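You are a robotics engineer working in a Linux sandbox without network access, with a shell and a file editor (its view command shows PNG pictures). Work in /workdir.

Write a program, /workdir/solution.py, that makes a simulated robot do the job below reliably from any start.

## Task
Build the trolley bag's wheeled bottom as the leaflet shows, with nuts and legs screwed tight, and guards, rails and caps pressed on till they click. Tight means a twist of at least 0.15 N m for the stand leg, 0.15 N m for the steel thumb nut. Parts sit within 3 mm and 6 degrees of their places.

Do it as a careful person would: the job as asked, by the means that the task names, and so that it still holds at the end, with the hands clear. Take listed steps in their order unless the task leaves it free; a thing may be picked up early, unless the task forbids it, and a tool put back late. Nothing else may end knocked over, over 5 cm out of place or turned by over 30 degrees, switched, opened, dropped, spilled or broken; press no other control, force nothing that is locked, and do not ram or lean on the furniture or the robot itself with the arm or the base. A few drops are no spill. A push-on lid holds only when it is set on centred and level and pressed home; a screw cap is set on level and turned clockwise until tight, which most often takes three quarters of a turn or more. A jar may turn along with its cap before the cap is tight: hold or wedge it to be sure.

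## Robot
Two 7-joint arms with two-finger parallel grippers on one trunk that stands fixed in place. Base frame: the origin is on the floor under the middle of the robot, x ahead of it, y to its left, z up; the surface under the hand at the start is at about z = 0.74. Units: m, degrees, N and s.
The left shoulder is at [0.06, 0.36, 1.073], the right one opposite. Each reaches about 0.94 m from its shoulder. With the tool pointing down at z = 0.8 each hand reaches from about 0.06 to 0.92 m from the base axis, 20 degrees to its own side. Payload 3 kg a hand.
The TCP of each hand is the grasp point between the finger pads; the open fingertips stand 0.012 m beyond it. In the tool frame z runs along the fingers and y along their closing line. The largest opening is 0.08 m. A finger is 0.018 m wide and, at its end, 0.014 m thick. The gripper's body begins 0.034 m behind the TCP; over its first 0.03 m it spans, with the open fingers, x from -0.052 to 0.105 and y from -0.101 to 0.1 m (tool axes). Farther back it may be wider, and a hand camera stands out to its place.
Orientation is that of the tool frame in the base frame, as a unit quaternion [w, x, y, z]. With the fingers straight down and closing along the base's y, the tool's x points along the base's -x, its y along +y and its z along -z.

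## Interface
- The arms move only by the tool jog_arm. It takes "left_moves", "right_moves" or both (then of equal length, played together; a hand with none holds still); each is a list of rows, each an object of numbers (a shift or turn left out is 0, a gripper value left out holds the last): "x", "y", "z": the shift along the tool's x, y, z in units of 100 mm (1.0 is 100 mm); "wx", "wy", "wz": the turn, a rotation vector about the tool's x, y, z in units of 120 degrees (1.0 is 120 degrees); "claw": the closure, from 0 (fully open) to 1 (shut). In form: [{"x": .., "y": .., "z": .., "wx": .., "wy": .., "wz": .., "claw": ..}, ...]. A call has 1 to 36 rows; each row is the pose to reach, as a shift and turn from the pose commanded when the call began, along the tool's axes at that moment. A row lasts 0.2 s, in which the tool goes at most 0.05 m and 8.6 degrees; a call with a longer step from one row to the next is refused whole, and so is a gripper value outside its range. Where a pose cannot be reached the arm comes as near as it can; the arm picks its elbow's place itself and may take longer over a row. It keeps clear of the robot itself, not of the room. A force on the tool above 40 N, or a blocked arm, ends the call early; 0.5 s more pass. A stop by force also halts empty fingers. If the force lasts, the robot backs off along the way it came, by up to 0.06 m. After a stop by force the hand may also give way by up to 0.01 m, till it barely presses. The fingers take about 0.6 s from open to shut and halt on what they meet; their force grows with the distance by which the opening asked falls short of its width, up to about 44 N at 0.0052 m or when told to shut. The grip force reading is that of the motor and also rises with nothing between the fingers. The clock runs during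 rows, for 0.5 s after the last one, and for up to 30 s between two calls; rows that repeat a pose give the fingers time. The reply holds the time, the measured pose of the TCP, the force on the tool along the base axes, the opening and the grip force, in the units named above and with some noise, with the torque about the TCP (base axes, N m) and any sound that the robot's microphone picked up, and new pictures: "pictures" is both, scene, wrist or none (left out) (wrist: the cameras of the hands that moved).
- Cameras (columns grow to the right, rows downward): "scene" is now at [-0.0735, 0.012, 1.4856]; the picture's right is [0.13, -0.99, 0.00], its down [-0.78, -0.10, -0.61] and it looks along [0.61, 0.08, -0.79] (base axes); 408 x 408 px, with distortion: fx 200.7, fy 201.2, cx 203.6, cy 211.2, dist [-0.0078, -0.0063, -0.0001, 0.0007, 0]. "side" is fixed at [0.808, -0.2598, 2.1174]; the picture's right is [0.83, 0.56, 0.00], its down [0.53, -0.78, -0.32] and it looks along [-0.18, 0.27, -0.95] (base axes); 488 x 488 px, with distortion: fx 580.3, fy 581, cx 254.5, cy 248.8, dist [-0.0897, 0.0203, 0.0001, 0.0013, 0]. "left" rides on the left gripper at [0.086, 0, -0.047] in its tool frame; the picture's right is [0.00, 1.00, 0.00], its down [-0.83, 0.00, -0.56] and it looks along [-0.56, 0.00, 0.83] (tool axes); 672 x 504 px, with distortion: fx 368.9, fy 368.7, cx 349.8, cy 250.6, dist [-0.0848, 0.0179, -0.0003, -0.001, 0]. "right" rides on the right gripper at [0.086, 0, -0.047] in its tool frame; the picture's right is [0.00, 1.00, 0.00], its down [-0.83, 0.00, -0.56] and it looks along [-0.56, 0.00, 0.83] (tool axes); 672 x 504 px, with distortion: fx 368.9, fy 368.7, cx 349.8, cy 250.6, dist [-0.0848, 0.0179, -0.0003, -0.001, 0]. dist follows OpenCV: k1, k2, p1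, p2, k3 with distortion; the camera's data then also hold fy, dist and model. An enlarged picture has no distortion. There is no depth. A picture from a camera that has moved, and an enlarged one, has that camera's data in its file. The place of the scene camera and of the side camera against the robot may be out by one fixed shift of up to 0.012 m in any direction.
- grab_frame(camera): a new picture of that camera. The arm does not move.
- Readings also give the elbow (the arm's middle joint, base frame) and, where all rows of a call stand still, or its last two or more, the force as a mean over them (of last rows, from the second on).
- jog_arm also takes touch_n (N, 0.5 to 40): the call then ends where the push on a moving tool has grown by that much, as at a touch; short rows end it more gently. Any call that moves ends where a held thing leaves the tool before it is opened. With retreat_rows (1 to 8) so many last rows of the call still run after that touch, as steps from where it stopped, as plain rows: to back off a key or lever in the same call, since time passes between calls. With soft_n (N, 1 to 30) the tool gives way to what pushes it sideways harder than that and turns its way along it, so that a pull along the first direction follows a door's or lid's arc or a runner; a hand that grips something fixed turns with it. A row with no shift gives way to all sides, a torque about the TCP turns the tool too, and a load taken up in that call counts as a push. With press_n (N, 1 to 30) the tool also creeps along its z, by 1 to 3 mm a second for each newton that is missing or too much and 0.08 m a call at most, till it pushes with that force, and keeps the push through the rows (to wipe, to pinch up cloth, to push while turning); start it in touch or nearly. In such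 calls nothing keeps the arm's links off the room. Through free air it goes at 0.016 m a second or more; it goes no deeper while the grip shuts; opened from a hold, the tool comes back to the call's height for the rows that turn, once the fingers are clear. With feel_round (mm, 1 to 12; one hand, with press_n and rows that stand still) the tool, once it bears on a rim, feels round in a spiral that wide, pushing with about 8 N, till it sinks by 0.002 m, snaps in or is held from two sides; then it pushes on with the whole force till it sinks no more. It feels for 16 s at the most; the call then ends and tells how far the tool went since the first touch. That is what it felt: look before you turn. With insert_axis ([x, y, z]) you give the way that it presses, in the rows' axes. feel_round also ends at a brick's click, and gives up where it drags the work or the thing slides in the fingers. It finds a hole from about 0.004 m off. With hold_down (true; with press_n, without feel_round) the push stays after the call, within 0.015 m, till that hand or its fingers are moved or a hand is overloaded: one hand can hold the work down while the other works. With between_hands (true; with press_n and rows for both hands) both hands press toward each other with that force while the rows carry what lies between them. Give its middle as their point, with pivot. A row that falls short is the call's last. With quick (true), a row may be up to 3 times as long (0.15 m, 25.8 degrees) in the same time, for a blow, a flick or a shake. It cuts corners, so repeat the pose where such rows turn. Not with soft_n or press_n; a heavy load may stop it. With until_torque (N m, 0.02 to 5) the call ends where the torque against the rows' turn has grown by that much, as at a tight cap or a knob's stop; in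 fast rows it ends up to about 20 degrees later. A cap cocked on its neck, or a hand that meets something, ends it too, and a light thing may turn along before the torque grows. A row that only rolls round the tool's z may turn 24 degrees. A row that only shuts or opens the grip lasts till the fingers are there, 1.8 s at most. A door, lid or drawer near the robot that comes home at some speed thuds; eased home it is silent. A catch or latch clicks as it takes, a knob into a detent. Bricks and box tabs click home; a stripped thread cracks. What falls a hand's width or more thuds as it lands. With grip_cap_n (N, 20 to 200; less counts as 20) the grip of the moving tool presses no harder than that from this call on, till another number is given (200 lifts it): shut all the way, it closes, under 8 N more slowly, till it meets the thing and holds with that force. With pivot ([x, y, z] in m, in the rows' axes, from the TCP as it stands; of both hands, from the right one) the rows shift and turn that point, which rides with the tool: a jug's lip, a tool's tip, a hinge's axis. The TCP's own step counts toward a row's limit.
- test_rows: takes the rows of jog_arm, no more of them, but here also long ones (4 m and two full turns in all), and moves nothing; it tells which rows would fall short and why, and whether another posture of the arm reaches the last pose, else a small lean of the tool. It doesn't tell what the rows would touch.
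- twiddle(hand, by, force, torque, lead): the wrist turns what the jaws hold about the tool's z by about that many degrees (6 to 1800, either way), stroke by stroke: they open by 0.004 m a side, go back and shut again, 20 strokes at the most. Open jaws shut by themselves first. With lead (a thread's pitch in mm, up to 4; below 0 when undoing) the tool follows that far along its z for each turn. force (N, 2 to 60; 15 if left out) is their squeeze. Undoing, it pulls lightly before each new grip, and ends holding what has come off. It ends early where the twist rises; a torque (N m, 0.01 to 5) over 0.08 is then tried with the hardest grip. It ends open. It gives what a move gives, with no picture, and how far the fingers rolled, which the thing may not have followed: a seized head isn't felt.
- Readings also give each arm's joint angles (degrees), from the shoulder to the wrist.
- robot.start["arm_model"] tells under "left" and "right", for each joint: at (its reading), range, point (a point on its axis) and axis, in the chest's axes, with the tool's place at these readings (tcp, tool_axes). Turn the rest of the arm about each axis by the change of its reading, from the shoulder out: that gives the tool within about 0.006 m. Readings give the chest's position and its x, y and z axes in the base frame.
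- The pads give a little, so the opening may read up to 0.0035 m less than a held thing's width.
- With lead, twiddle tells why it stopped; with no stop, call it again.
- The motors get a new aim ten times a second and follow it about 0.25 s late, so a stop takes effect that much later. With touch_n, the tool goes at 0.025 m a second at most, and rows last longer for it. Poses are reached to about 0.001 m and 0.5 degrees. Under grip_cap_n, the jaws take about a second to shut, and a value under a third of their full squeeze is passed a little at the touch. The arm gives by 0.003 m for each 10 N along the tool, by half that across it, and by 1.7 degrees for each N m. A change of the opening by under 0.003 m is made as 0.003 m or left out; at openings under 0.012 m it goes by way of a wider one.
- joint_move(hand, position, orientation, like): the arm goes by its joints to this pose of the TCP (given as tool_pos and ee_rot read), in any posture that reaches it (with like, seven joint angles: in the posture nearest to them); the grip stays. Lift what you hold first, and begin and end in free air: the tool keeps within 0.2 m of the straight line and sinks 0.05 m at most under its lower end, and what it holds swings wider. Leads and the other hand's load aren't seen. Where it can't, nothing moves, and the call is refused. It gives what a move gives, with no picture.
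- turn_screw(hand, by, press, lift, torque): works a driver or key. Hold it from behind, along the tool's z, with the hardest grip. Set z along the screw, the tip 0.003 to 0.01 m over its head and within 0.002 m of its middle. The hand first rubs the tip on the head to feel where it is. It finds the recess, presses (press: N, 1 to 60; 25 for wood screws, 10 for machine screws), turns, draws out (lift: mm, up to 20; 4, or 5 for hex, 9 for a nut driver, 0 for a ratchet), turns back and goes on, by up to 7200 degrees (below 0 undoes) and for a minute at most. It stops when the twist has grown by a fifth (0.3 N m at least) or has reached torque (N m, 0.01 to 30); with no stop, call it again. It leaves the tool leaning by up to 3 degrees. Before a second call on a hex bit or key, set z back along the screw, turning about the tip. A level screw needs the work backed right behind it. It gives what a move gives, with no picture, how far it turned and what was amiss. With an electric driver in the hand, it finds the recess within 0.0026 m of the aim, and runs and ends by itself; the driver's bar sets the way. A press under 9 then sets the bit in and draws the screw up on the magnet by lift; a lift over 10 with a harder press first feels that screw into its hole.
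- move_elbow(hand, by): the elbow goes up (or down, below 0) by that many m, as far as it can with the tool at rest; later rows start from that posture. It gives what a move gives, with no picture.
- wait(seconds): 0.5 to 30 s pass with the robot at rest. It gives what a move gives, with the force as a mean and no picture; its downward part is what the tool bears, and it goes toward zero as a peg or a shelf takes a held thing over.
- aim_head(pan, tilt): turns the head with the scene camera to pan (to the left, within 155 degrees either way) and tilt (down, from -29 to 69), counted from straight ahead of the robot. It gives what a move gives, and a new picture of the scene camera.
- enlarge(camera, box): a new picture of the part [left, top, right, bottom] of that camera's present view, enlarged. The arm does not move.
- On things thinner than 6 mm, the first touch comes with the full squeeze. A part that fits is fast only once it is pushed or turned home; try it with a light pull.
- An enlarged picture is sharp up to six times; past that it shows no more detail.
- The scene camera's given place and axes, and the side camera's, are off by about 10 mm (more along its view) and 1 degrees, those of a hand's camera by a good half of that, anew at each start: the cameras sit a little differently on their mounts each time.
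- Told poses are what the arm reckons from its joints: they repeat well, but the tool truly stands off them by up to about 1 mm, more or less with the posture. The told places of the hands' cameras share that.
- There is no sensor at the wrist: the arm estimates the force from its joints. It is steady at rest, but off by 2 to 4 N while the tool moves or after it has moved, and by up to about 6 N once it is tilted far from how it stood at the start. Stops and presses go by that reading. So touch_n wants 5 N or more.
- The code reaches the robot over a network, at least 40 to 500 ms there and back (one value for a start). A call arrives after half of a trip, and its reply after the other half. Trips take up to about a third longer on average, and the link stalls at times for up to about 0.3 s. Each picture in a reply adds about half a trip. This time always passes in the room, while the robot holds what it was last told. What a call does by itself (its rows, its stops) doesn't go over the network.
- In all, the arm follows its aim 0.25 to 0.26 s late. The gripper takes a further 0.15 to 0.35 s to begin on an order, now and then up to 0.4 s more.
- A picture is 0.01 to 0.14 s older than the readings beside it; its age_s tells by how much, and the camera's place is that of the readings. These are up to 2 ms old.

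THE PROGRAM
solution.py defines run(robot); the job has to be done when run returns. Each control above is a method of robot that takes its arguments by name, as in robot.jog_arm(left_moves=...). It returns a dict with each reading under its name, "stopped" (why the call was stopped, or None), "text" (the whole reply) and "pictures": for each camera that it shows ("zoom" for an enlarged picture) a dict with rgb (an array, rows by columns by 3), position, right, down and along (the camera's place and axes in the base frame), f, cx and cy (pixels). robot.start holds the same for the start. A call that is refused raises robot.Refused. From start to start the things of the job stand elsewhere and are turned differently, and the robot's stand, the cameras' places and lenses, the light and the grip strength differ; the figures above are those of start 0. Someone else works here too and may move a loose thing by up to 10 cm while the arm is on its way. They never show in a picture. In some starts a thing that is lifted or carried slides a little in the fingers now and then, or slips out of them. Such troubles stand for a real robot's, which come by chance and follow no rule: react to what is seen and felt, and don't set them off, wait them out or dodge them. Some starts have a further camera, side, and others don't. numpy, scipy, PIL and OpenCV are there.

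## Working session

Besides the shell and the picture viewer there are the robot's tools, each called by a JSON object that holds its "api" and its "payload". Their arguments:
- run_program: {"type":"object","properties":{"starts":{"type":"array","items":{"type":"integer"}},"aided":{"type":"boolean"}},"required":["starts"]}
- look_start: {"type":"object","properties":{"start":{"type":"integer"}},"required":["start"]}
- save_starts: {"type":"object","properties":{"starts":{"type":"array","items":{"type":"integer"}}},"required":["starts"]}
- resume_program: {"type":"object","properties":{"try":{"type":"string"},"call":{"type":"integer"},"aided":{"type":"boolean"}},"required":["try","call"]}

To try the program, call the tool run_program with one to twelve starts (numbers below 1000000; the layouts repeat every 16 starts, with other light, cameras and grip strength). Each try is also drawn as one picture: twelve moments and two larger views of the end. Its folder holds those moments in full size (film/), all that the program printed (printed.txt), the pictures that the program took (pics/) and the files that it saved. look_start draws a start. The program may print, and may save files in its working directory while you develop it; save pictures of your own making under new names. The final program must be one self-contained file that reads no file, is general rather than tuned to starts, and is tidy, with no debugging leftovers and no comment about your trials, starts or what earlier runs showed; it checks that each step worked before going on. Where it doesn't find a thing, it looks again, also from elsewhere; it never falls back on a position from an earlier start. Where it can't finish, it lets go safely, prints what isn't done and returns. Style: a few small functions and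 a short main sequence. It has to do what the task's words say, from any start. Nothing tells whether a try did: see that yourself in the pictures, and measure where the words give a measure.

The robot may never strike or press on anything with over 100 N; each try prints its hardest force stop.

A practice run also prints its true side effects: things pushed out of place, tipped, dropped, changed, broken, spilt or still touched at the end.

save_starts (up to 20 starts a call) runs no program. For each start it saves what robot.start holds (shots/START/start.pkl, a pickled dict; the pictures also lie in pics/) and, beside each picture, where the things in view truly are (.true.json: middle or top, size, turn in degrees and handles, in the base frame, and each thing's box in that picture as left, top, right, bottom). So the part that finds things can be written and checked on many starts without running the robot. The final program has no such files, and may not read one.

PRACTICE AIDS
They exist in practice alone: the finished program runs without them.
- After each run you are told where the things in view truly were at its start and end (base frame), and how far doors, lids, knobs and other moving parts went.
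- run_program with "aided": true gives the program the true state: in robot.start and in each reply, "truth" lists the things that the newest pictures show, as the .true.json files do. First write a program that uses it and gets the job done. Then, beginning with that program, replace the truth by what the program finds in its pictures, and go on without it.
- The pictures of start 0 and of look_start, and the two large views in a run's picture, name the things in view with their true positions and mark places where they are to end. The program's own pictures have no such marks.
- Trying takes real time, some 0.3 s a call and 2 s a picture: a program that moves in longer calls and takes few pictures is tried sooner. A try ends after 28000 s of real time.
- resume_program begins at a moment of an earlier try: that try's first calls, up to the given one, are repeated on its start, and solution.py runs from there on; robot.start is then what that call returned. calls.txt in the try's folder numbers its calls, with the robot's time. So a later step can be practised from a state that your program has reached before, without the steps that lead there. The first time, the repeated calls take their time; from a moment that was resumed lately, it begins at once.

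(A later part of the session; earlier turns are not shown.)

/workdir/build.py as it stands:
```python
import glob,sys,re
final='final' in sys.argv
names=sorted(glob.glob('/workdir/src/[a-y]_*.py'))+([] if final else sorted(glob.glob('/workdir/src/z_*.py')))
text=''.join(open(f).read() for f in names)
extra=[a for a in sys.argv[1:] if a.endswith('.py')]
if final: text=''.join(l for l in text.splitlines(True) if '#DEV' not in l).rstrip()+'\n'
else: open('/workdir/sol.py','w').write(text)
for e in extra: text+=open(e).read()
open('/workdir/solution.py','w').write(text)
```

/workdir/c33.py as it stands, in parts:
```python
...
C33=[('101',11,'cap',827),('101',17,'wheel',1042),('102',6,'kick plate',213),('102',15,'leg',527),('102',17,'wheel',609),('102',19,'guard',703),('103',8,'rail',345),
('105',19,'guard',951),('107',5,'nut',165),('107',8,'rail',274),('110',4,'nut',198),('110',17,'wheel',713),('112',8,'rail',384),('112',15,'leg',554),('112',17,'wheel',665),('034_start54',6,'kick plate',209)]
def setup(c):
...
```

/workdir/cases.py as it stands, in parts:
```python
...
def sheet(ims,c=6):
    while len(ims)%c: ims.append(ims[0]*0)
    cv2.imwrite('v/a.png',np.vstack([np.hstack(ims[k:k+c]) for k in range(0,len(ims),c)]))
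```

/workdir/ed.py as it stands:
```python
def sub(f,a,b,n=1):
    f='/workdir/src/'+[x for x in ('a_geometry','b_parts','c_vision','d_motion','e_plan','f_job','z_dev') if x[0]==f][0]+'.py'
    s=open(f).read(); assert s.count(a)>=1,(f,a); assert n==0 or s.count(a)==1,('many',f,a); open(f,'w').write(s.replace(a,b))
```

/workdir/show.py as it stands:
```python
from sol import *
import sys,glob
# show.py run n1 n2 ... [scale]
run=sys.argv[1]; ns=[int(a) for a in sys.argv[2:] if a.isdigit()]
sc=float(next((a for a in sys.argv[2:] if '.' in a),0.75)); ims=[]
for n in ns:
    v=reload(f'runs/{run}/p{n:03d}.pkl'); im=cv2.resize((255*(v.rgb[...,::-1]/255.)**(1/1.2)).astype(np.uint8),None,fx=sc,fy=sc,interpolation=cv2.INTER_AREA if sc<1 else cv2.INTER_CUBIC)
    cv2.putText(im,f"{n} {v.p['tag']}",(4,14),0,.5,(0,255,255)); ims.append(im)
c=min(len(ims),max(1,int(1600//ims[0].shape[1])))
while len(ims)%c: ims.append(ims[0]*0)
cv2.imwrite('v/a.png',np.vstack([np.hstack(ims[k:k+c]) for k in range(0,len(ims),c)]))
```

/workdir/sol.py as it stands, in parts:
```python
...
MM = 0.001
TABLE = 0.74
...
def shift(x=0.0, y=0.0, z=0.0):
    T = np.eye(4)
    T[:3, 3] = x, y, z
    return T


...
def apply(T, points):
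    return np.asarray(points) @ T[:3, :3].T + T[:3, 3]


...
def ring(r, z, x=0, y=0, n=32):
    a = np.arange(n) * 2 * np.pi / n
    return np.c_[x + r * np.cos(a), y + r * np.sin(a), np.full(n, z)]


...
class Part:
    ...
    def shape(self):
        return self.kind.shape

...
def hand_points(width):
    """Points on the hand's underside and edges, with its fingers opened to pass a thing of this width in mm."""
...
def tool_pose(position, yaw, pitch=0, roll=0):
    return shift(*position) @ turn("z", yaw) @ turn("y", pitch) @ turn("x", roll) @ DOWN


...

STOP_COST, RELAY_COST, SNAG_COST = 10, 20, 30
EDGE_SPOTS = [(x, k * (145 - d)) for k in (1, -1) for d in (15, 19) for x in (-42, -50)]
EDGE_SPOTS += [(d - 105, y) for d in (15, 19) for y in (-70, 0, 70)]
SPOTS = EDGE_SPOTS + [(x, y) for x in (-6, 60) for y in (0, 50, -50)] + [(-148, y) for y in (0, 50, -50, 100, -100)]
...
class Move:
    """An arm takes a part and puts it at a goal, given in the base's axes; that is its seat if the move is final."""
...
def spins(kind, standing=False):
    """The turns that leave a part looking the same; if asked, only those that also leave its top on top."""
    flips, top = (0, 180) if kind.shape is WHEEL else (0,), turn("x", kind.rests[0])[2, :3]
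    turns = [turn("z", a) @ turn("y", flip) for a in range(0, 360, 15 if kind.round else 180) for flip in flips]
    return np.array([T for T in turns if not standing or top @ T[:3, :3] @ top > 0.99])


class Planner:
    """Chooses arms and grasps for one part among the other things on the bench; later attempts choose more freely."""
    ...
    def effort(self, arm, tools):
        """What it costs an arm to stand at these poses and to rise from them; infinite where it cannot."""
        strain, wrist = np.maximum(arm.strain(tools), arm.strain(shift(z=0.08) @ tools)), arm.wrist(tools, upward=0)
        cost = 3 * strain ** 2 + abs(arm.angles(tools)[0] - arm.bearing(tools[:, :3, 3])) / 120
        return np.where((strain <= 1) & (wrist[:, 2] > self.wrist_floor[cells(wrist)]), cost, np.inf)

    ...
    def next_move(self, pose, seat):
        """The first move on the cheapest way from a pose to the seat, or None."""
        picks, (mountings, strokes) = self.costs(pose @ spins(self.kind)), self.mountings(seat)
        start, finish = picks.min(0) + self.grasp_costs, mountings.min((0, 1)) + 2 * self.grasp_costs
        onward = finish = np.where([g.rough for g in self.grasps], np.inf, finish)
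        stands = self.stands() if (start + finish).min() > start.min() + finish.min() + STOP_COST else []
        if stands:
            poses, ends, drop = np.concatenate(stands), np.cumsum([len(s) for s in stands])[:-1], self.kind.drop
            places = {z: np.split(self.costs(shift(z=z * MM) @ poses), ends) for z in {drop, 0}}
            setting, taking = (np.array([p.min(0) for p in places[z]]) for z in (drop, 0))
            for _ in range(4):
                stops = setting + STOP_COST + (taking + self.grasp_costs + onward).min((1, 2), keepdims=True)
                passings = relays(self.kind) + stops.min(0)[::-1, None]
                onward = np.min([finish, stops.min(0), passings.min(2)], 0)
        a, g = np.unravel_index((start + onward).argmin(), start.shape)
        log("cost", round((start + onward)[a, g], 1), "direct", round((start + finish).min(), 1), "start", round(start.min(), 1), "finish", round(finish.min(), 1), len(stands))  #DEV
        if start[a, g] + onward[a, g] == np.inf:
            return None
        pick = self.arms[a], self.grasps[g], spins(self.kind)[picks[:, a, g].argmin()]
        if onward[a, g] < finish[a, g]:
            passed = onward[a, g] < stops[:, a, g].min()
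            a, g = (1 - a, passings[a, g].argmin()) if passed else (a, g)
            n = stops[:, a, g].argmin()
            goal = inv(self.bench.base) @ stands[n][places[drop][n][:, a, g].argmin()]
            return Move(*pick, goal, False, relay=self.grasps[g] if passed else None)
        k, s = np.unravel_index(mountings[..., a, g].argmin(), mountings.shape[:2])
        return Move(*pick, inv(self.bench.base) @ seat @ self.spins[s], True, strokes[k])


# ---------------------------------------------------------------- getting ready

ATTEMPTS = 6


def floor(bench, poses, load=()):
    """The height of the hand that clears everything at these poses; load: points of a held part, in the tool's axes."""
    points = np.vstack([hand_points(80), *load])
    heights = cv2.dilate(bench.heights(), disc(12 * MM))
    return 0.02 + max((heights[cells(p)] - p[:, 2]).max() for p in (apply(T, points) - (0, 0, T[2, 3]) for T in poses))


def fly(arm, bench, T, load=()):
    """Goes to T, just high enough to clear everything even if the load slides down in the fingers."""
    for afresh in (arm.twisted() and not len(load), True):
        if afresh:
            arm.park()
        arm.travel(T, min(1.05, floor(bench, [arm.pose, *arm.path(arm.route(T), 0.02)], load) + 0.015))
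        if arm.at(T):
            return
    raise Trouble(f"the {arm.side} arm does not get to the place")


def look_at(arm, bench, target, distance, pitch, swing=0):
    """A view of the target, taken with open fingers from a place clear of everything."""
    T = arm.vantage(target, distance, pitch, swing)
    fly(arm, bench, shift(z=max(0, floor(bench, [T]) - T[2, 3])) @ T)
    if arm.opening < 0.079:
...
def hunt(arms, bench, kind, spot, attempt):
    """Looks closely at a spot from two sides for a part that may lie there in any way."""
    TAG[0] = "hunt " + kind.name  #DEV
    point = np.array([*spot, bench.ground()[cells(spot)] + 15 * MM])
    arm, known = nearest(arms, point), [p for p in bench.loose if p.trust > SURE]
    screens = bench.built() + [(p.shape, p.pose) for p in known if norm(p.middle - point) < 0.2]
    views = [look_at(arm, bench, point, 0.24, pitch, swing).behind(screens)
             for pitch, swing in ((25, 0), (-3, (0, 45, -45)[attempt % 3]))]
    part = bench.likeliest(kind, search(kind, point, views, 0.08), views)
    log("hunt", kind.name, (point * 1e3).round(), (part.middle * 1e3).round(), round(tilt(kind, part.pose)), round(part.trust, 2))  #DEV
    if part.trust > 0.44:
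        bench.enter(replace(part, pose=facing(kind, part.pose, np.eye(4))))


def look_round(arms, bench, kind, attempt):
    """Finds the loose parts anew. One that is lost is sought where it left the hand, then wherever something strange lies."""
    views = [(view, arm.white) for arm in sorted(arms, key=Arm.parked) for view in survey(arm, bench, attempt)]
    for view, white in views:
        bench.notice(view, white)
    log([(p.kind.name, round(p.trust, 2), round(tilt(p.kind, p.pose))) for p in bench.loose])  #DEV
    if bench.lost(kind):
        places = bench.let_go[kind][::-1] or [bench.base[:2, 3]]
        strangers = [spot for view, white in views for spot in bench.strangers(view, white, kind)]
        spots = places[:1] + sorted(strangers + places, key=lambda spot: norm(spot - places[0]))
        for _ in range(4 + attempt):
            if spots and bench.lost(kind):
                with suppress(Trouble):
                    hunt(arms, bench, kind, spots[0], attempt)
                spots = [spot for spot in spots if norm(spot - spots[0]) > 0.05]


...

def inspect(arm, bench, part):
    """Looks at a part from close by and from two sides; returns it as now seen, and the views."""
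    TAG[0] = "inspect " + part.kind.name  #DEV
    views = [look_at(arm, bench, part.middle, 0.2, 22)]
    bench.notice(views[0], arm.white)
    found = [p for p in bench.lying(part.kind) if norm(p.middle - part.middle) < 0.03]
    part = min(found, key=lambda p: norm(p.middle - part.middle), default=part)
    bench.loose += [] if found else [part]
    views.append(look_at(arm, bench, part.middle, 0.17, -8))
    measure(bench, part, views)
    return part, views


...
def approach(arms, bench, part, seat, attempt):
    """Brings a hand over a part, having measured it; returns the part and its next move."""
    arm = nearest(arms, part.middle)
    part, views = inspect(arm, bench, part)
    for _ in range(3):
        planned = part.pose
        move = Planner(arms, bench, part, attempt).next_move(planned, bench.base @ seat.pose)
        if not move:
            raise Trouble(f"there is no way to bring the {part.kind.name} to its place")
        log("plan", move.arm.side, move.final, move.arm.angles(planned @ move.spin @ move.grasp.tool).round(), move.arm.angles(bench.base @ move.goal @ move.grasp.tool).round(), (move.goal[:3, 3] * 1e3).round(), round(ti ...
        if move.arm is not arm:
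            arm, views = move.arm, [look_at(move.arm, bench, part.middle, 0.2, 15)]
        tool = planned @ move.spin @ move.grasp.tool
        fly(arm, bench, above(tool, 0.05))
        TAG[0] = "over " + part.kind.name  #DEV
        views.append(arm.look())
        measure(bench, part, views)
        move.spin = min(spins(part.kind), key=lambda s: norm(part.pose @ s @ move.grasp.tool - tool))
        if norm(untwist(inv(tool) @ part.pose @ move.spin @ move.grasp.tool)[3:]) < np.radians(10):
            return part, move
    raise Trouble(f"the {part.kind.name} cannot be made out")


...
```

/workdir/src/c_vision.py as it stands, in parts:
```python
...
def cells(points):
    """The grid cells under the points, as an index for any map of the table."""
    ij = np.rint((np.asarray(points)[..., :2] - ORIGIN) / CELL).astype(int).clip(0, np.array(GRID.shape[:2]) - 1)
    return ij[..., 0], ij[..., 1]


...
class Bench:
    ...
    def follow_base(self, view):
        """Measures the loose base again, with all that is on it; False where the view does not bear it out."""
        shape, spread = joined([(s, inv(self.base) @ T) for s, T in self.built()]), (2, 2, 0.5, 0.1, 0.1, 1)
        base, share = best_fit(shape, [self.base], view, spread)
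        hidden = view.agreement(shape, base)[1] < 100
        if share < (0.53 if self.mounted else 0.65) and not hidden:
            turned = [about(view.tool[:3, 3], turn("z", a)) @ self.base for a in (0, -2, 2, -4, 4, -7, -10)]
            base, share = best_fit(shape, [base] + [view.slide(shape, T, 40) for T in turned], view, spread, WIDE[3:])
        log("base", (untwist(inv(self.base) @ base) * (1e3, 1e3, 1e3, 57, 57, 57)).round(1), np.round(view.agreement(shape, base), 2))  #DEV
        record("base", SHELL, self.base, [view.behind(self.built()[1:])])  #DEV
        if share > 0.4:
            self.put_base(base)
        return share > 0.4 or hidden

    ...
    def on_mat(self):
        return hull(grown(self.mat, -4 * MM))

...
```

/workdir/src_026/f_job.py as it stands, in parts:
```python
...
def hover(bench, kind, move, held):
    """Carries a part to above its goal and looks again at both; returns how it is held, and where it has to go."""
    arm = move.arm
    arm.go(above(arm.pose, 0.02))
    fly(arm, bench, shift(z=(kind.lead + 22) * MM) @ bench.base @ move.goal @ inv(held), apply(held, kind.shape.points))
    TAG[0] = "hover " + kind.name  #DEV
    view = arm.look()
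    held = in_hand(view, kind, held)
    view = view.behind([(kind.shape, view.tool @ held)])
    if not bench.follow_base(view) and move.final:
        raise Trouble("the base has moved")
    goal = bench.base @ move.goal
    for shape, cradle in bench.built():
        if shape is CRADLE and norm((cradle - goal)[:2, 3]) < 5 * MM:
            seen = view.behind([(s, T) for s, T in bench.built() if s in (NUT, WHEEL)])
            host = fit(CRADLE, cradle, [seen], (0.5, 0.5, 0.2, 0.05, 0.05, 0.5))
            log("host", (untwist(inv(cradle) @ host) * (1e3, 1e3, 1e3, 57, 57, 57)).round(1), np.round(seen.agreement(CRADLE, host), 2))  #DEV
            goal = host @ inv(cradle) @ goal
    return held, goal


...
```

View /workdir/v/a.png

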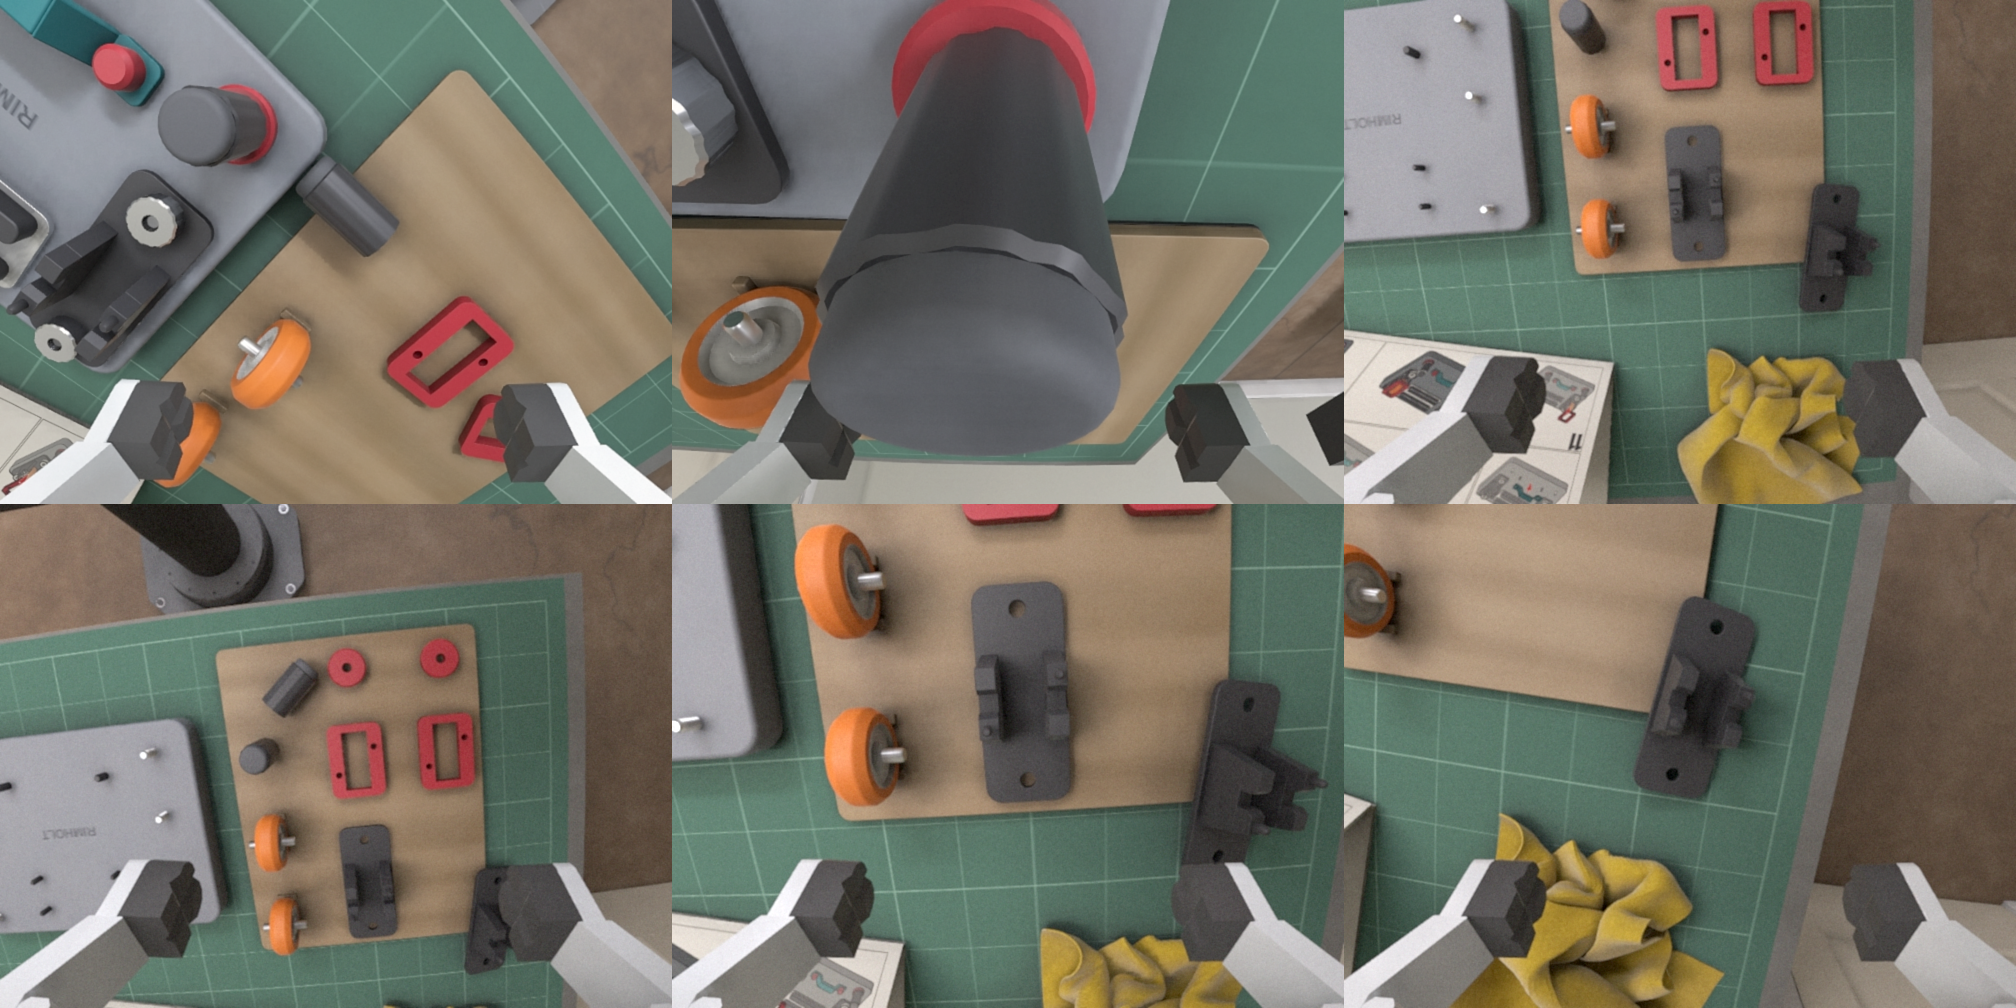

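```bash
cd /workdir; grep -B7 -A3 -m1 -E "above 40|too high|limit|blocked" runs/035_start60/log.txt | cut -c1-330; echo; grep -B9 "base has moved" runs/035_start63/log.txt | cut -c1-200; echo; grep -B32 "leg does not go down" runs/035_start58/log.txt | grep -vE "picture|^base" | cut -c1-170 | tail -24; grep -h -B3 "has slipped" runs/035_start{56,60,61}/log.txt | grep ^held; R=035 N=700 python3 t49.py 60:0:5 60:14:19 63:2:8
```

```text
plan left True [31. -0.  0.] [-47.  -0.   0.] [ -76. -108.    0.] 0 0 0 False
   . 2286.0 l 8  [490.9 321.1 812.2] [31.1  0.1  0. ] [0.9, -1.8, -0.5] -0.02 0.0798 J 18 14 -11 149 9 18 30 E 1.36
   picture 259 over collar
measure collar [491.5 321.6 752.4] 0.0 0.8 [0.87, 0.83, 0.8]
   . 2288.2 l 1  [490.9 321.8 811.8] [31.  0.  0.] [1.0, -1.7, -0.6] -0.03 0.0429 J 18 14 -11 149 9 18 30 E 1.36
   . 2289.2 l 1  [492.1 322.  785.4] [32.9  0.1  0. ] [0.4, -2.5, -0.3] -0.13 0.0429 J 17 19 -9 148 12 14 29 E 1.35
   . 2291.4 l 7 {'touch_n': 9} [491.6 321.1 760.1] [33.4  0.1  0. ] [1.0, -1.8, -1.3] 0.13 0.0429 J 15 23 -6 147 14 10 28 E 1.33
   . 2292.8 l 1  [491.8 321.2 760.5] [33.4  0.  -0.1] [-0.6, -3.5, 0.4] 0.02 0.0451 J 15 23 -6 147 14 10 28 E 1.33 stops so far: 1, the hardest at 40 N stopped in row 1 (left hand): the force on the tool passed its limit at 40 N (the readings are from after the stop); the commanded pose is now the measured one
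taken 9.7 [-0.2  0.4 -0.9  0.  -0.1  0.3]
   . 2294.2 l 1  [491.7 321.3 760.5] [33.4  0.   0. ] [-0.1, -2.9, -0.3] 0.03 0.0517 J 15 23 -6 147 14 10 28 E 1.33 stops so far: 1, the hardest at 40 N
   . 2295.2 l 1  [491.2 322.2 795.1] [33.4  0.   0. ] [-0.1, -2.5, -1.2] -0.09 0.0517 J 18 17 -10 149 11 15 30 E 1.35 stops so far: 1, the hardest at 40 N

base [-0.8  1.7  0.1  0.3 -0.1 -0.4] [   0.21 2475.46]
   . 1303.9 r 1  [616.3 -95.9 838.6] [12.3  0.2  0.1] [-0.4, -0.4, 0.9] 0.0 0.0244 J 32 30 -7 113 6 37 9 E 1.3
   . 1307.4 r 13  [ 547.4 -405.7  785.3] [88.5  0.2 -0.2] [-0.4, -0.4, 0.2] 0.18 0.0244 J -7 23 1 138 -2 18 -93 E 1.33
   . 1308.2 r 1  [ 548.6 -405.3  776.7] [89.5 -0.2 -0.5] [0.9, -0.5, 0.1] 0.13 0.0244 J -8 25 2 138 -2 17 -94 E 1.33
   . 1309.1 r 1  [ 547.5 -405.2  777.4] [89.5 -0.  -0.5] [0.0, -1.7, 0.0] 0.2 0.0244 J -8 24 2 138 -2 17 -94 E 1.33
   . 1313.4 r 19 {'touch_n': 7} [ 547.4 -405.9  754.4] [89.5 -0.  -0.5] [0.8, 0.9, 1.6] 0.13 0.0244 J -6 28 1 137 -1 14 -95 E 1.31 stopped in row 18 (right hand): the force on the tool changed by as m
lowered [-0.4 -0.4  0.1]
   . 1314.6 r 1  [ 547.4 -405.9  754.4] [89.5 -0.  -0.5] [0.8, 0.9, 1.3] 0.14 0.0315 J -6 28 1 137 -1 14 -95 E 1.31
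   . 1315.5 r 1  [ 546.2 -405.4  788.4] [89.6 -0.1 -0.4] [0.4, -0.1, 0.3] 0.09 0.0315 J -7 23 1 139 -1 18 -95 E 1.33
TROUBLE the base has moved

lowered [-0.1 -0.1  6.2]
   . 2366.2 r 1  [ 434.8 -279.7  813.7] [14.1 62.7 -0. ] [-1.8, 3.4, -0.6] 0.28 0.0251 J 27 39 -15 111 5 94 -7 E 1.27
   . 2367.9 r 3  [ 436.1 -279.6  819.2] [14.1 62.6 -0. ] [-0.7, 2.4, 0.1] 0.41 0.0251 J 27 38 -15 111 5 95 -7 E 1.27
held leg [-0.   0.  -0.6 -0.  -1.8 -0. ] 0.56
   . 2370.0 r 1  [ 435.1 -279.4  799.4] [13.5 64.7 -0.9] [-0.4, 4.4, 1.7] 0.65 0.0251 J 26 42 -14 109 5 95 -7 E 1.25
   . 2372.1 r 11 {'touch_n': 7} [ 435.3 -279.6  793.9] [13.5 64.8 -0.8] [-0.9, 1.7, 1.7] 0.48 0.0251 J 26 43 -14 108 5 95 -7 E 1.25 stopped in row 7 (right hand): the for
lowered [0.5 0.3 6.4]
   . 2373.2 r 1  [ 434.5 -279.7  813.7] [13.4 64.8 -0.8] [-0.9, 4.9, -0.2] 0.56 0.0251 J 26 40 -14 110 5 96 -7 E 1.26
   . 2374.9 r 3  [ 435.3 -279.8  818.3] [14.4 64.7  0.1] [-1.6, 2.4, 1.4] 0.56 0.0251 J 26 40 -14 109 5 97 -7 E 1.27
held leg [ 0.3  0.  -0.3 -0.  -1.  -0. ] 0.57
   . 2377.1 r 1  [ 434.3 -279.5  799.5] [13.9 65.7 -0.4] [0.2, 2.4, 2.1] 0.38 0.0251 J 26 43 -14 108 5 96 -7 E 1.25
   . 2379.2 r 11 {'touch_n': 7} [ 434.1 -279.9  794.3] [13.9 65.7 -0.4] [-0.3, 2.4, 3.9] 0.49 0.0251 J 26 43 -13 108 5 96 -7 E 1.25 stopped in row 6 (right hand): the for
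lowered [-0.5  0.1  7. ]
   . 2380.2 r 1  [ 434.1 -279.8  814.4] [13.9 65.7 -0.4] [-0.4, 4.1, -1.0] 0.33 0.0251 J 26 40 -14 109 5 97 -7 E 1.26
   . 2384.9 r 17  [515.7  28.2 815.9] [ -1.8 -32.5   0. ] [0.0, 2.2, 1.5] 0.25 0.0251 J 85 40 -43 128 -22 1 78 E 1.28
   . 2385.9 r 1  [515.1  27.4 809.2] [ -1.3 -33.    0. ] [-0.6, 2.3, 1.5] 0.18 0.0251 J 85 41 -44 128 -22 -1 78 E 1.27
   . 2387.0 r 1  [515.4  28.8 809.1] [ -1.3 -33.    0. ] [-0.7, 1.8, 1.4] 0.13 0.0251 J 85 41 -44 128 -22 -1 78 E 1.27
   . 2388.0 r 1  [515.6  27.5 808.9] [ -1.3 -33.    0. ] [-0.7, 2.2, 0.9] 0.1 0.0251 J 85 41 -44 128 -22 -1 78 E 1.27
   . 2389.0 r 1  [514.4  27.6 808.8] [ -1.3 -33.    0. ] [-0.5, 2.2, 0.7] 0.15 0.0251 J 85 41 -44 128 -22 -1 78 E 1.27
   . 2393.4 r 18 {'touch_n': 7} [514.7  27.1 786.1] [ -1.3 -33.    0. ] [-0.9, 0.6, 2.2] 0.3 0.0251 J 84 45 -43 127 -21 -3 79 E 1.25 stopped in row 18 (right hand): the f
lowered [-0.3 -1.  -0.1]
   . 2395.2 r 1  [514.6  27.6 786.1] [ -1.3 -33.    0. ] [-1.5, 1.5, 3.4] 0.26 0.034 J 84 45 -42 127 -21 -3 79 E 1.25
   . 2396.2 r 1  [514.6  27.  820.7] [ -1.2 -33.   -0. ] [-1.7, 2.1, -1.0] -0.17 0.034 J 86 39 -45 129 -22 0 77 E 1.28
TROUBLE the leg does not go down to its place
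60:0:5 p17m(714,322,772 t0 0.67) p18m(714,321,772 t0 0.68) take l20 T:in the fingers g4 p32m(714,320,772 t0 0.67) p33m(714,320,772 t0 0.68) take l0 g0 p37m(742,444,772 t0 0.65) p38m(742,444,772 t0 0.62) take l0 g0 p42m(638,-422,744 t0 0.75) p43m(638,-422,744 t0 0.08) T:it was seen g1 g0 p56m(592,-498,744 t0 0.76) p57m(591,-498,745 t0 0.65) take l-1 p60m(541,21,772 t0 0.69) p61m(541,21,773 t0 0.64) take l7 g8 g7 g6 g5 g4 g3 g1 loose g1 g0 loose g0 tight g0 tight g0 p112m(470,-412,744 t0 0.74) p113m(469,-411,745 t0 0.62) take l7 g7 g8 g6 g5 g4 g3 g2 g1 loose g0 tight g0 tight g0 p145m(574,-416,745 t0 0.75) p146m(573,-416,745 t0 0.61) take l7 g7 g5 g3 g2 g1 loose g0 loose g0 tight g0 tight g0 p180m(73
60:14:19 p277m(580,253,762 t92 0.77) p278m(580,253,761 t92 0.78) take l0 p281m(522,-193,761 t93 0.87) p282m(522,-193,761 t92 0.65) take l1 p285m(518,-277,774 t0 0.73) p286m(517,-277,775 t0 0.57) take l7 g4 g3 g2 g1 loose g0 tight g0 tight g0 p315m(475,274,761 t94 0.74) p316m(474,274,762 t93 0.69) take T:on its way g-1 g5 p329m(493,272,762 t94 0.78) p330m(493,272,761 t93 0.7) take T:on its way g0 p345m(503,269,761 t94 0.76) p346m(503,269,761 t93 0.67) take l1 p349m(481,84,753 t94 0.63) p351m(481,84,753 t92 0.61) take l0 p354m(514,-278,774 t0 0.77) p355m(514,-278,774 t0 0.76) take l5 g4 g2 g1 loose g1 g0 tight g0 p375m(739,234,776 t0 0.74) p376m(739,233,775 t0 0.68) take l-2 g0 p380m(649,233,776 t0 0.6
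63:2:8 p27m(528,-310,752 t0 0.74) p28m(528,-310,753 t0 0.69) take l-1 p31m(480,122,746 t0 0.68) p32m(481,122,746 t0 0.66) take l7 g7 g6 g4 g3 g2 g1 loose g1 g0 loose g-1 tight g0 p63m(480,-418,744 t0 0.76) p64m(480,-418,745 t0 0.68) take l7 g8 g7 g6 g5 g4 g3 g2 loose g2 g1 loose g1 g0 loose g0 tight g0 p106m(528,-408,744 t0 0.76) p107m(527,-408,746 t0 0.78) take T:on its way g14 g3 p120m(740,-391,750 t20 0.67) p121m(740,-391,750 t23 0.66) take l8 g8 g7 g6 g5 g3 g2 g1 loose g0 g-2 tight g-2 p145m(548,-406,745 t0 0.77) p146m(547,-406,746 t0 0.69) take l0 T:base has moved g14 g-1 p162m(548,-406,745 t0 0.75) p163m(548,-406,746 t0 0.71) take l8 g8 g6 g5 g4 g2 loose g2 g1 g0 loose g0 tight g0 tight g0 p2
```

```bash
cd /workdir; sed -n '/picture 132 /,/picture 150 /p' runs/035_start63/log.txt | grep -vE "^   \. .* [lr] 1  " | cut -c1-230 | head -60; python3 show.py 035_start63 138 140 141 142 143 147 0.7
```

```text
   picture 132 tighten
base [ 0.1 -0.   0.4 -0.  -0.1  0. ] [   0.69 3781.82]
   picture 133 tighten
base [ 0.8  0.3  0.2 -0.1 -0.  -0.3] [   0.6  3501.41]
   picture 134 tighten
base [-0.2 -0.2  0.3 -0.1 -0.  -0. ] [   0.61 3471.78]
   picture 135 tighten
base [-0.2  0.   0.3 -0.  -0.   0.1] [   0.62 3715.12]
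   picture 136 tighten
base [-0.2 -0.   0.9  0.1 -0.1  0.1] [   0.62 4588.62]
loose nut 0 0 0 0.1 2/33 5/33 16/33 0/33 1/33 -11/33 2/33 8/33 -6/33 -11/33 20/33 18/33 10/33 9/33 -4/33 16/33 11/33 2/33 -2/33 7/33
   picture 137 screw
base [ 0.2 -0.   0.4  0.  -0.2 -0.1] [   0.68 3749.11]
gap nut [-0.1  0.2  0.4] [ 0.1  0.4 -0. ] [  0.8  365.04]
   . 1247.5 r 8  [715.2 -99.7 816.3] [27.5  0.2 -0.2] [0.8, -1.8, 1.1] 0.02 0.0315 J 25 46 -4 89 4 46 -8 E 1.23
   . 1251.0 r 6 {'touch_n': 9} [ 714.3 -100.1  791.8] [27.5 -0.   0.1] [-0.2, 0.0, 0.6] 0.21 0.0315 J 25 48 -4 88 4 43 -8 E 1.22
taken -0.4 [-0.4 -0.3  0.2  0.1  0.   0.2]
   . 1256.9 r 30 {'until_torque': 0.25} [715.2 -99.9 792. ] [-9.4  0.   0.3] [-1.0, 0.2, 1.0] 0.03 0.0304 J 30 49 -10 88 12 44 24 E 1.22 stopped in row 15 (right hand): the torque grew by the amount asked; the commanded pose is no
   picture 138 screw
base [ 2.3 -9.8 -0.3  0.   0.   2.4] [   0.2  2870.21]
gap nut [-0.4  0.6 -2.4] [-0.1 -0.7 -0. ] [  0.59 295.22]
   . 1261.4 r 5  [ 715.1 -100.2  815.9] [27.5  0.2  0.1] [-0.5, -0.6, 1.9] 0.14 0.0304 J 25 46 -4 89 4 46 -8 E 1.23
   . 1263.4 r 7 {'touch_n': 9} [ 714.9 -100.   791.8] [27.2 -0.3 -0.2] [-0.5, -0.8, 2.1] 0.14 0.0304 J 25 48 -4 88 4 43 -8 E 1.22
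taken -0.8 [ 0.2 -0.1  0.2 -0.2  0.3 -0.2]
   picture 139 tighten
base [-0.3 -0.4  0.4  0.   0.   0.5] [   0.16 4343.2 ]
   picture 140 tighten
base [19.3 18.7 -0.2  0.  -0.  -9.7] [   0.23 3937.68]
   picture 141 tighten
base [-0.7 -0.4  0.5  0.1  0.1  0.3] [   0.16 3995.38]
   picture 142 tighten
base [ 0.8 -0.2 -0.4  0.1  0.3 -0.2] [   0.16 4123.45]
tight nut 1 1 0 0.0 31/38 42/38 67/40 49/42
   picture 143 check nut
base [ 20.6  18.    0.2   0.    0.  -10.1] [   0.26 3780.82]
gap nut [-0.3 -0.6 -1.8] [ 0.2 -0.4  0. ] [  0.72 312.41]
STATE 5 1275.7
   . 1280.1 r 10  [ 591.1 -411.9  869.2] [-5.6 21.9 -0. ] [0.6, -0.3, 0.8] 0.01 0.0312 J 11 26 -17 113 8 64 -6 E 1.32
   picture 144 inspect nut
   . 1285.3 r 6  [ 540.2 -405.2  848.5] [-5.6 -8.3  0.2] [0.9, -1.8, -0.2] 0.11 0.0801 J 12 12 -16 146 12 14 -9 E 1.37
   picture 145 inspect nut
measure nut [ 547.6 -406.   744.6] 0.0 0.77 [0.8, 0.77]
cost 6.8 direct 6.8 start 0.8 finish 5.6 0
plan right True [87. -0.  0.] [12. -0.  0.] [ -13. -108.    5.] 0 0 45 False
   . 1290.1 r 15  [ 547.2 -405.8  803.7] [86.9  0.   0.2] [1.0, -0.6, 1.0] 0.16 0.0801 J -6 20 0 139 0 21 -92 E 1.34
   picture 146 over nut
measure nut [ 547.1 -405.8  745.5] 0.0 0.69 [0.79, 0.73, 0.69]
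   . 1296.2 r 6 {'touch_n': 9} [ 547.6 -405.5  754.3] [88.7  0.   0.2] [0.9, -1.3, 1.4] 0.16 0.0312 J -6 28 0 137 -1 15 -94 E 1.31
taken -0.2 [ 0.3  0.5 -0.2  0.2 -0.  -0.1]
   . 1301.9 r 13  [616.2 -95.9 818.1] [12.3 -0.1 -0. ] [0.6, -1.6, 0.1] 0.22 0.0244 J 32 33 -7 113 7 35 9 E 1.29
   picture 147 hover nut
held nut [-0.4 -0.1 -0.2 -0.1  0.3 -0. ] 0.89
base [-0.8  1.7  0.1  0.3 -0.1 -0.4] [   0.21 2475.46]
   . 1307.4 r 13  [ 547.4 -405.7  785.3] [88.5  0.2 -0.2] [-0.4, -0.4, 0.2] 0.18 0.0244 J -7 23 1 138 -2 18 -93 E 1.33
   . 1313.4 r 19 {'touch_n': 7} [ 547.4 -405.9  754.4] [89.5 -0.  -0.5] [0.8, 0.9, 1.6] 0.13 0.0244 J -6 28 1 137 -1 14 -95 E 1.31 stopped in row 18 (right hand): the force on the tool changed by as much as was asked; the commande
lowered [-0.4 -0.4  0.1]
TROUBLE the base has moved
   . 1319.4 r 13  [631.9   9.8 996.5] [32.8 13.  -0.1] [-0.7, -0.7, 0.9] -0.1 0.0315 J 27 36 8 75 -5 82 3 E 1.28
   picture 148 base again
base [ 18.2  16.8  -0.5   0.   -0.1 -10.1] [   0.27 4010.17]
```

View /workdir/v/a.png

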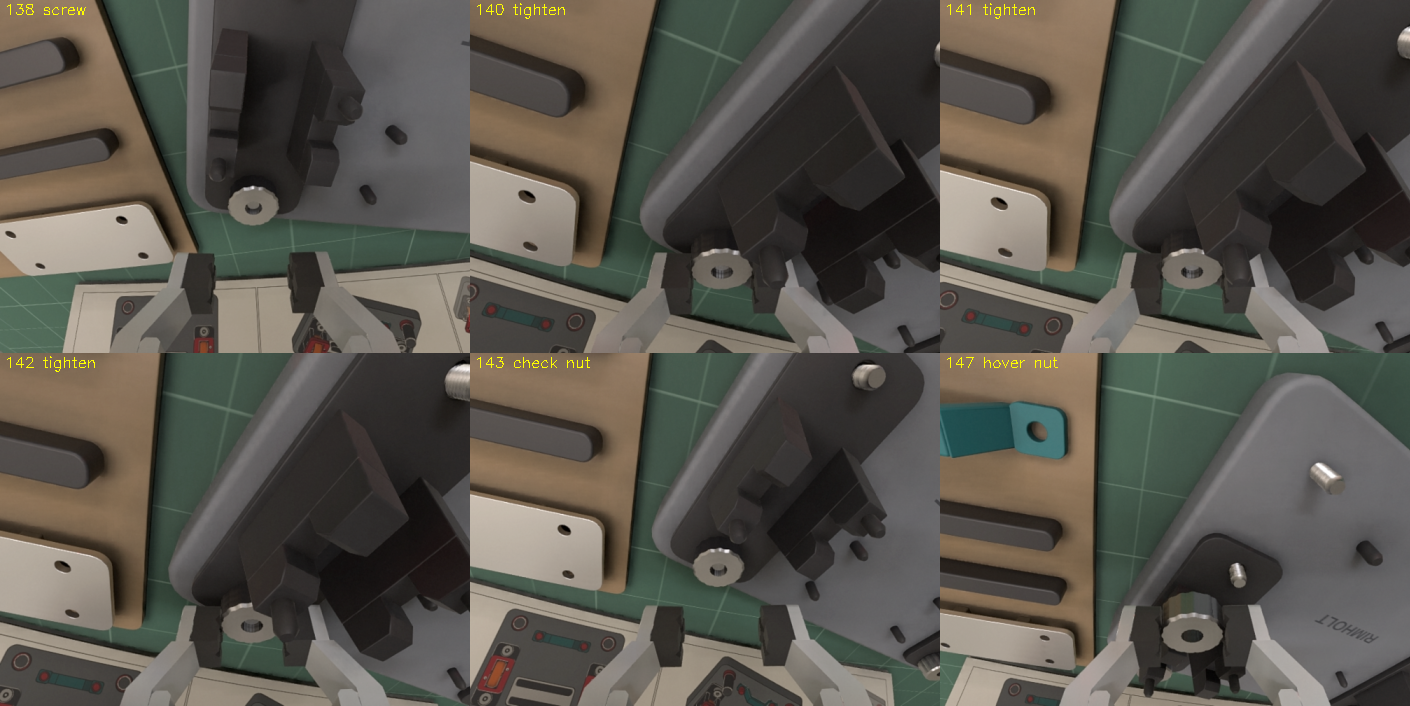

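```bash
cd /workdir; cp -r src src_035; python3 - <<'E'
from ed import sub
sub('c','for a in (0, -2, 2, -4, 4, -7, -10)]','for a in (0, 2, 4, -2, *range(-4, -20, -3))]')
sub('f','''def inspect(arm, bench, part):''','''def inspect(arm, bench, part, attempt):''')
sub('f','''    views.append(look_at(arm, bench, part.middle, 0.17, -8))
''','''    views.append(look_at(arm, bench, part.middle, 0.17, -8, SWINGS[attempt % 3]))
''')
sub('f','''(-3, (0, 45, -45)[attempt % 3]))]''','''(-3, SWINGS[attempt % 3]))]''')
sub('f','''ATTEMPTS = 6
''','''ATTEMPTS = 6
SWINGS = (0, 45, -45)  # the sides from which one attempt after another takes its second look
''')
sub('f','''    part, views = inspect(arm, bench, part)
''','''    part, views = inspect(arm, bench, part, attempt)
''')
sub('f','''            arm, views = move.arm, [look_at(move.arm, bench, part.middle, 0.2, 15)]
''','''            arm = move.arm
            views = [look_at(arm, bench, part.middle, 0.2, *way) for way in ((22, 0), (-3, SWINGS[attempt % 3]))]
''')
sub('f','''        spots = places[:1] + sorted(strangers + places, key=lambda spot: norm(spot - places[0]))
''','''        mat = bench.on_mat()
        spots = places[:1] + sorted(strangers + places, key=lambda spot: (not mat[cells(spot)], norm(spot - places[0])))
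''')
sub('e','''        return Move(*pick, inv(self.bench.base) @ seat @ self.spins[s], True, strokes[k])
''','''        return Move(*pick, inv(self.bench.base) @ seat @ self.spins[s], True, strokes[k])

    def pushes(self, points, way, length):
        """The ways of the shut fingers to push a part, given by its points, as (cost, arm, first and last tool pose)."""
        middle = points.mean(0)
        low, top = points[:, 2].min(), points[:, 2].max()
        for z in np.linspace(low + 2 * MM, top - 4 * MM, 4):
            ahead = points[(abs(np.cross(way, points - middle)[:, 2]) < 0.018) & (points[:, 2] > z + 3 * MM)]
            if len(ahead):
                start = middle + way * (((ahead - middle) @ way).min() - 0.02)
                tools = np.array([tool_pose((*start[:2], z), *angles) @ shift(z=-0.012)
                                  for angles in product(range(0, 360, 15), (0, 15, -15, 30, -30))])
                stroke = [shift(*way * d) @ tools for d in np.linspace(0, length + 0.008, 6)]
                crowding = np.max([self.crowding(T, SHUT) for T in stroke], 0) + 100 * (z - low)
                for arm in self.arms:
                    costs = crowding + self.effort(arm, stroke[0]) + self.effort(arm, stroke[-1])
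                    yield costs.min(), arm, stroke[0][costs.argmin()], stroke[-1][costs.argmin()]

    def shove(self, pose):
        """The best push that brings a part across free ground to where it can be gripped, or None."""
        points, heights, found = apply(pose, self.kind.shape.points), self.margins[0][0], []
        for way, length in product(ring(1, 0, n=16), (0.02, 0.045)):
            passed = np.vstack([points + way * d for d in np.linspace(0, length, 10)])
            if (passed[:, 2] - heights[cells(passed)]).min() > -3 * MM and self.bench.on_mat()[cells(passed)].all():
                cost, *push = min(self.pushes(points, way, length), key=lambda p: p[0], default=[np.inf])
                if cost < np.inf:
                    picks = self.costs(shift(*way * length) @ pose @ spins(self.kind)) + self.grasp_costs
                    found.append((cost + min(picks.min(), 99 - 100 * length) + 2 * self.whim(1)[0], push))
        return min(found, key=lambda f: f[0])[1] if found else None
''')
sub('e','STOP_COST, RELAY_COST, SNAG_COST = 10, 20, 30\n','STOP_COST, RELAY_COST, SNAG_COST = 10, 20, 30\nSHUT = -7  # the width for which the hand\'s points stand with no gap between the fingers\n')
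E
python3 build.py; cat > t75.py <<'E'
from c33 import *
import sys,time
ims=[]
for k in map(int,sys.argv[1:]):
    arms,b,p,seat,vs=setup(C33[k]); t=time.time(); P=Planner(arms,b,p); r=P.shove(p.pose)
    h=b.heights(); i,j=cells(p.middle); im=cv2.applyColorMap(np.uint8(((h-TABLE)/0.08).clip(0,1)*255),cv2.COLORMAP_TURBO)
    im=cv2.resize(im[i-70:i+70,j-70:j+70],None,fx=3,fy=3,interpolation=cv2.INTER_NEAREST)
    if r:
        arm,a,e=r; print(k,p.kind.name,arm.side,(a[:3,3]*1e3).round(),((e-a)[:3,3]*1e3).round(),arm.angles(a).round(),round(time.time()-t))
        for T,c in((a,(255,255,255)),(e,(0,0,0))):
            q=apply(T,hand_points(SHUT)); u,v=cells(q[hand_points(SHUT)[:,2]>0.011])
            for x,y in zip(u,v): cv2.circle(im,(int(y-j+70)*3,int(x-i+70)*3),1,c,-1)
    else: print(k,'none',round(time.time()-t))
    ims.append(im[::-1,::-1])
sheet(ims,4)
E
python3 t75.py 3 5 9 15
```

```text
3 leg left [622. 236. 788.] [ 20. -49.   0.] [15. 15.  0.] 2
5 guard left [753. 294. 765.] [-37.  37.   0.] [-75. -30.   0.] 7
9 none 3
15 kick plate right [ 758. -110.  787.] [20. 49.  0.] [  0. -15.   0.] 8
```

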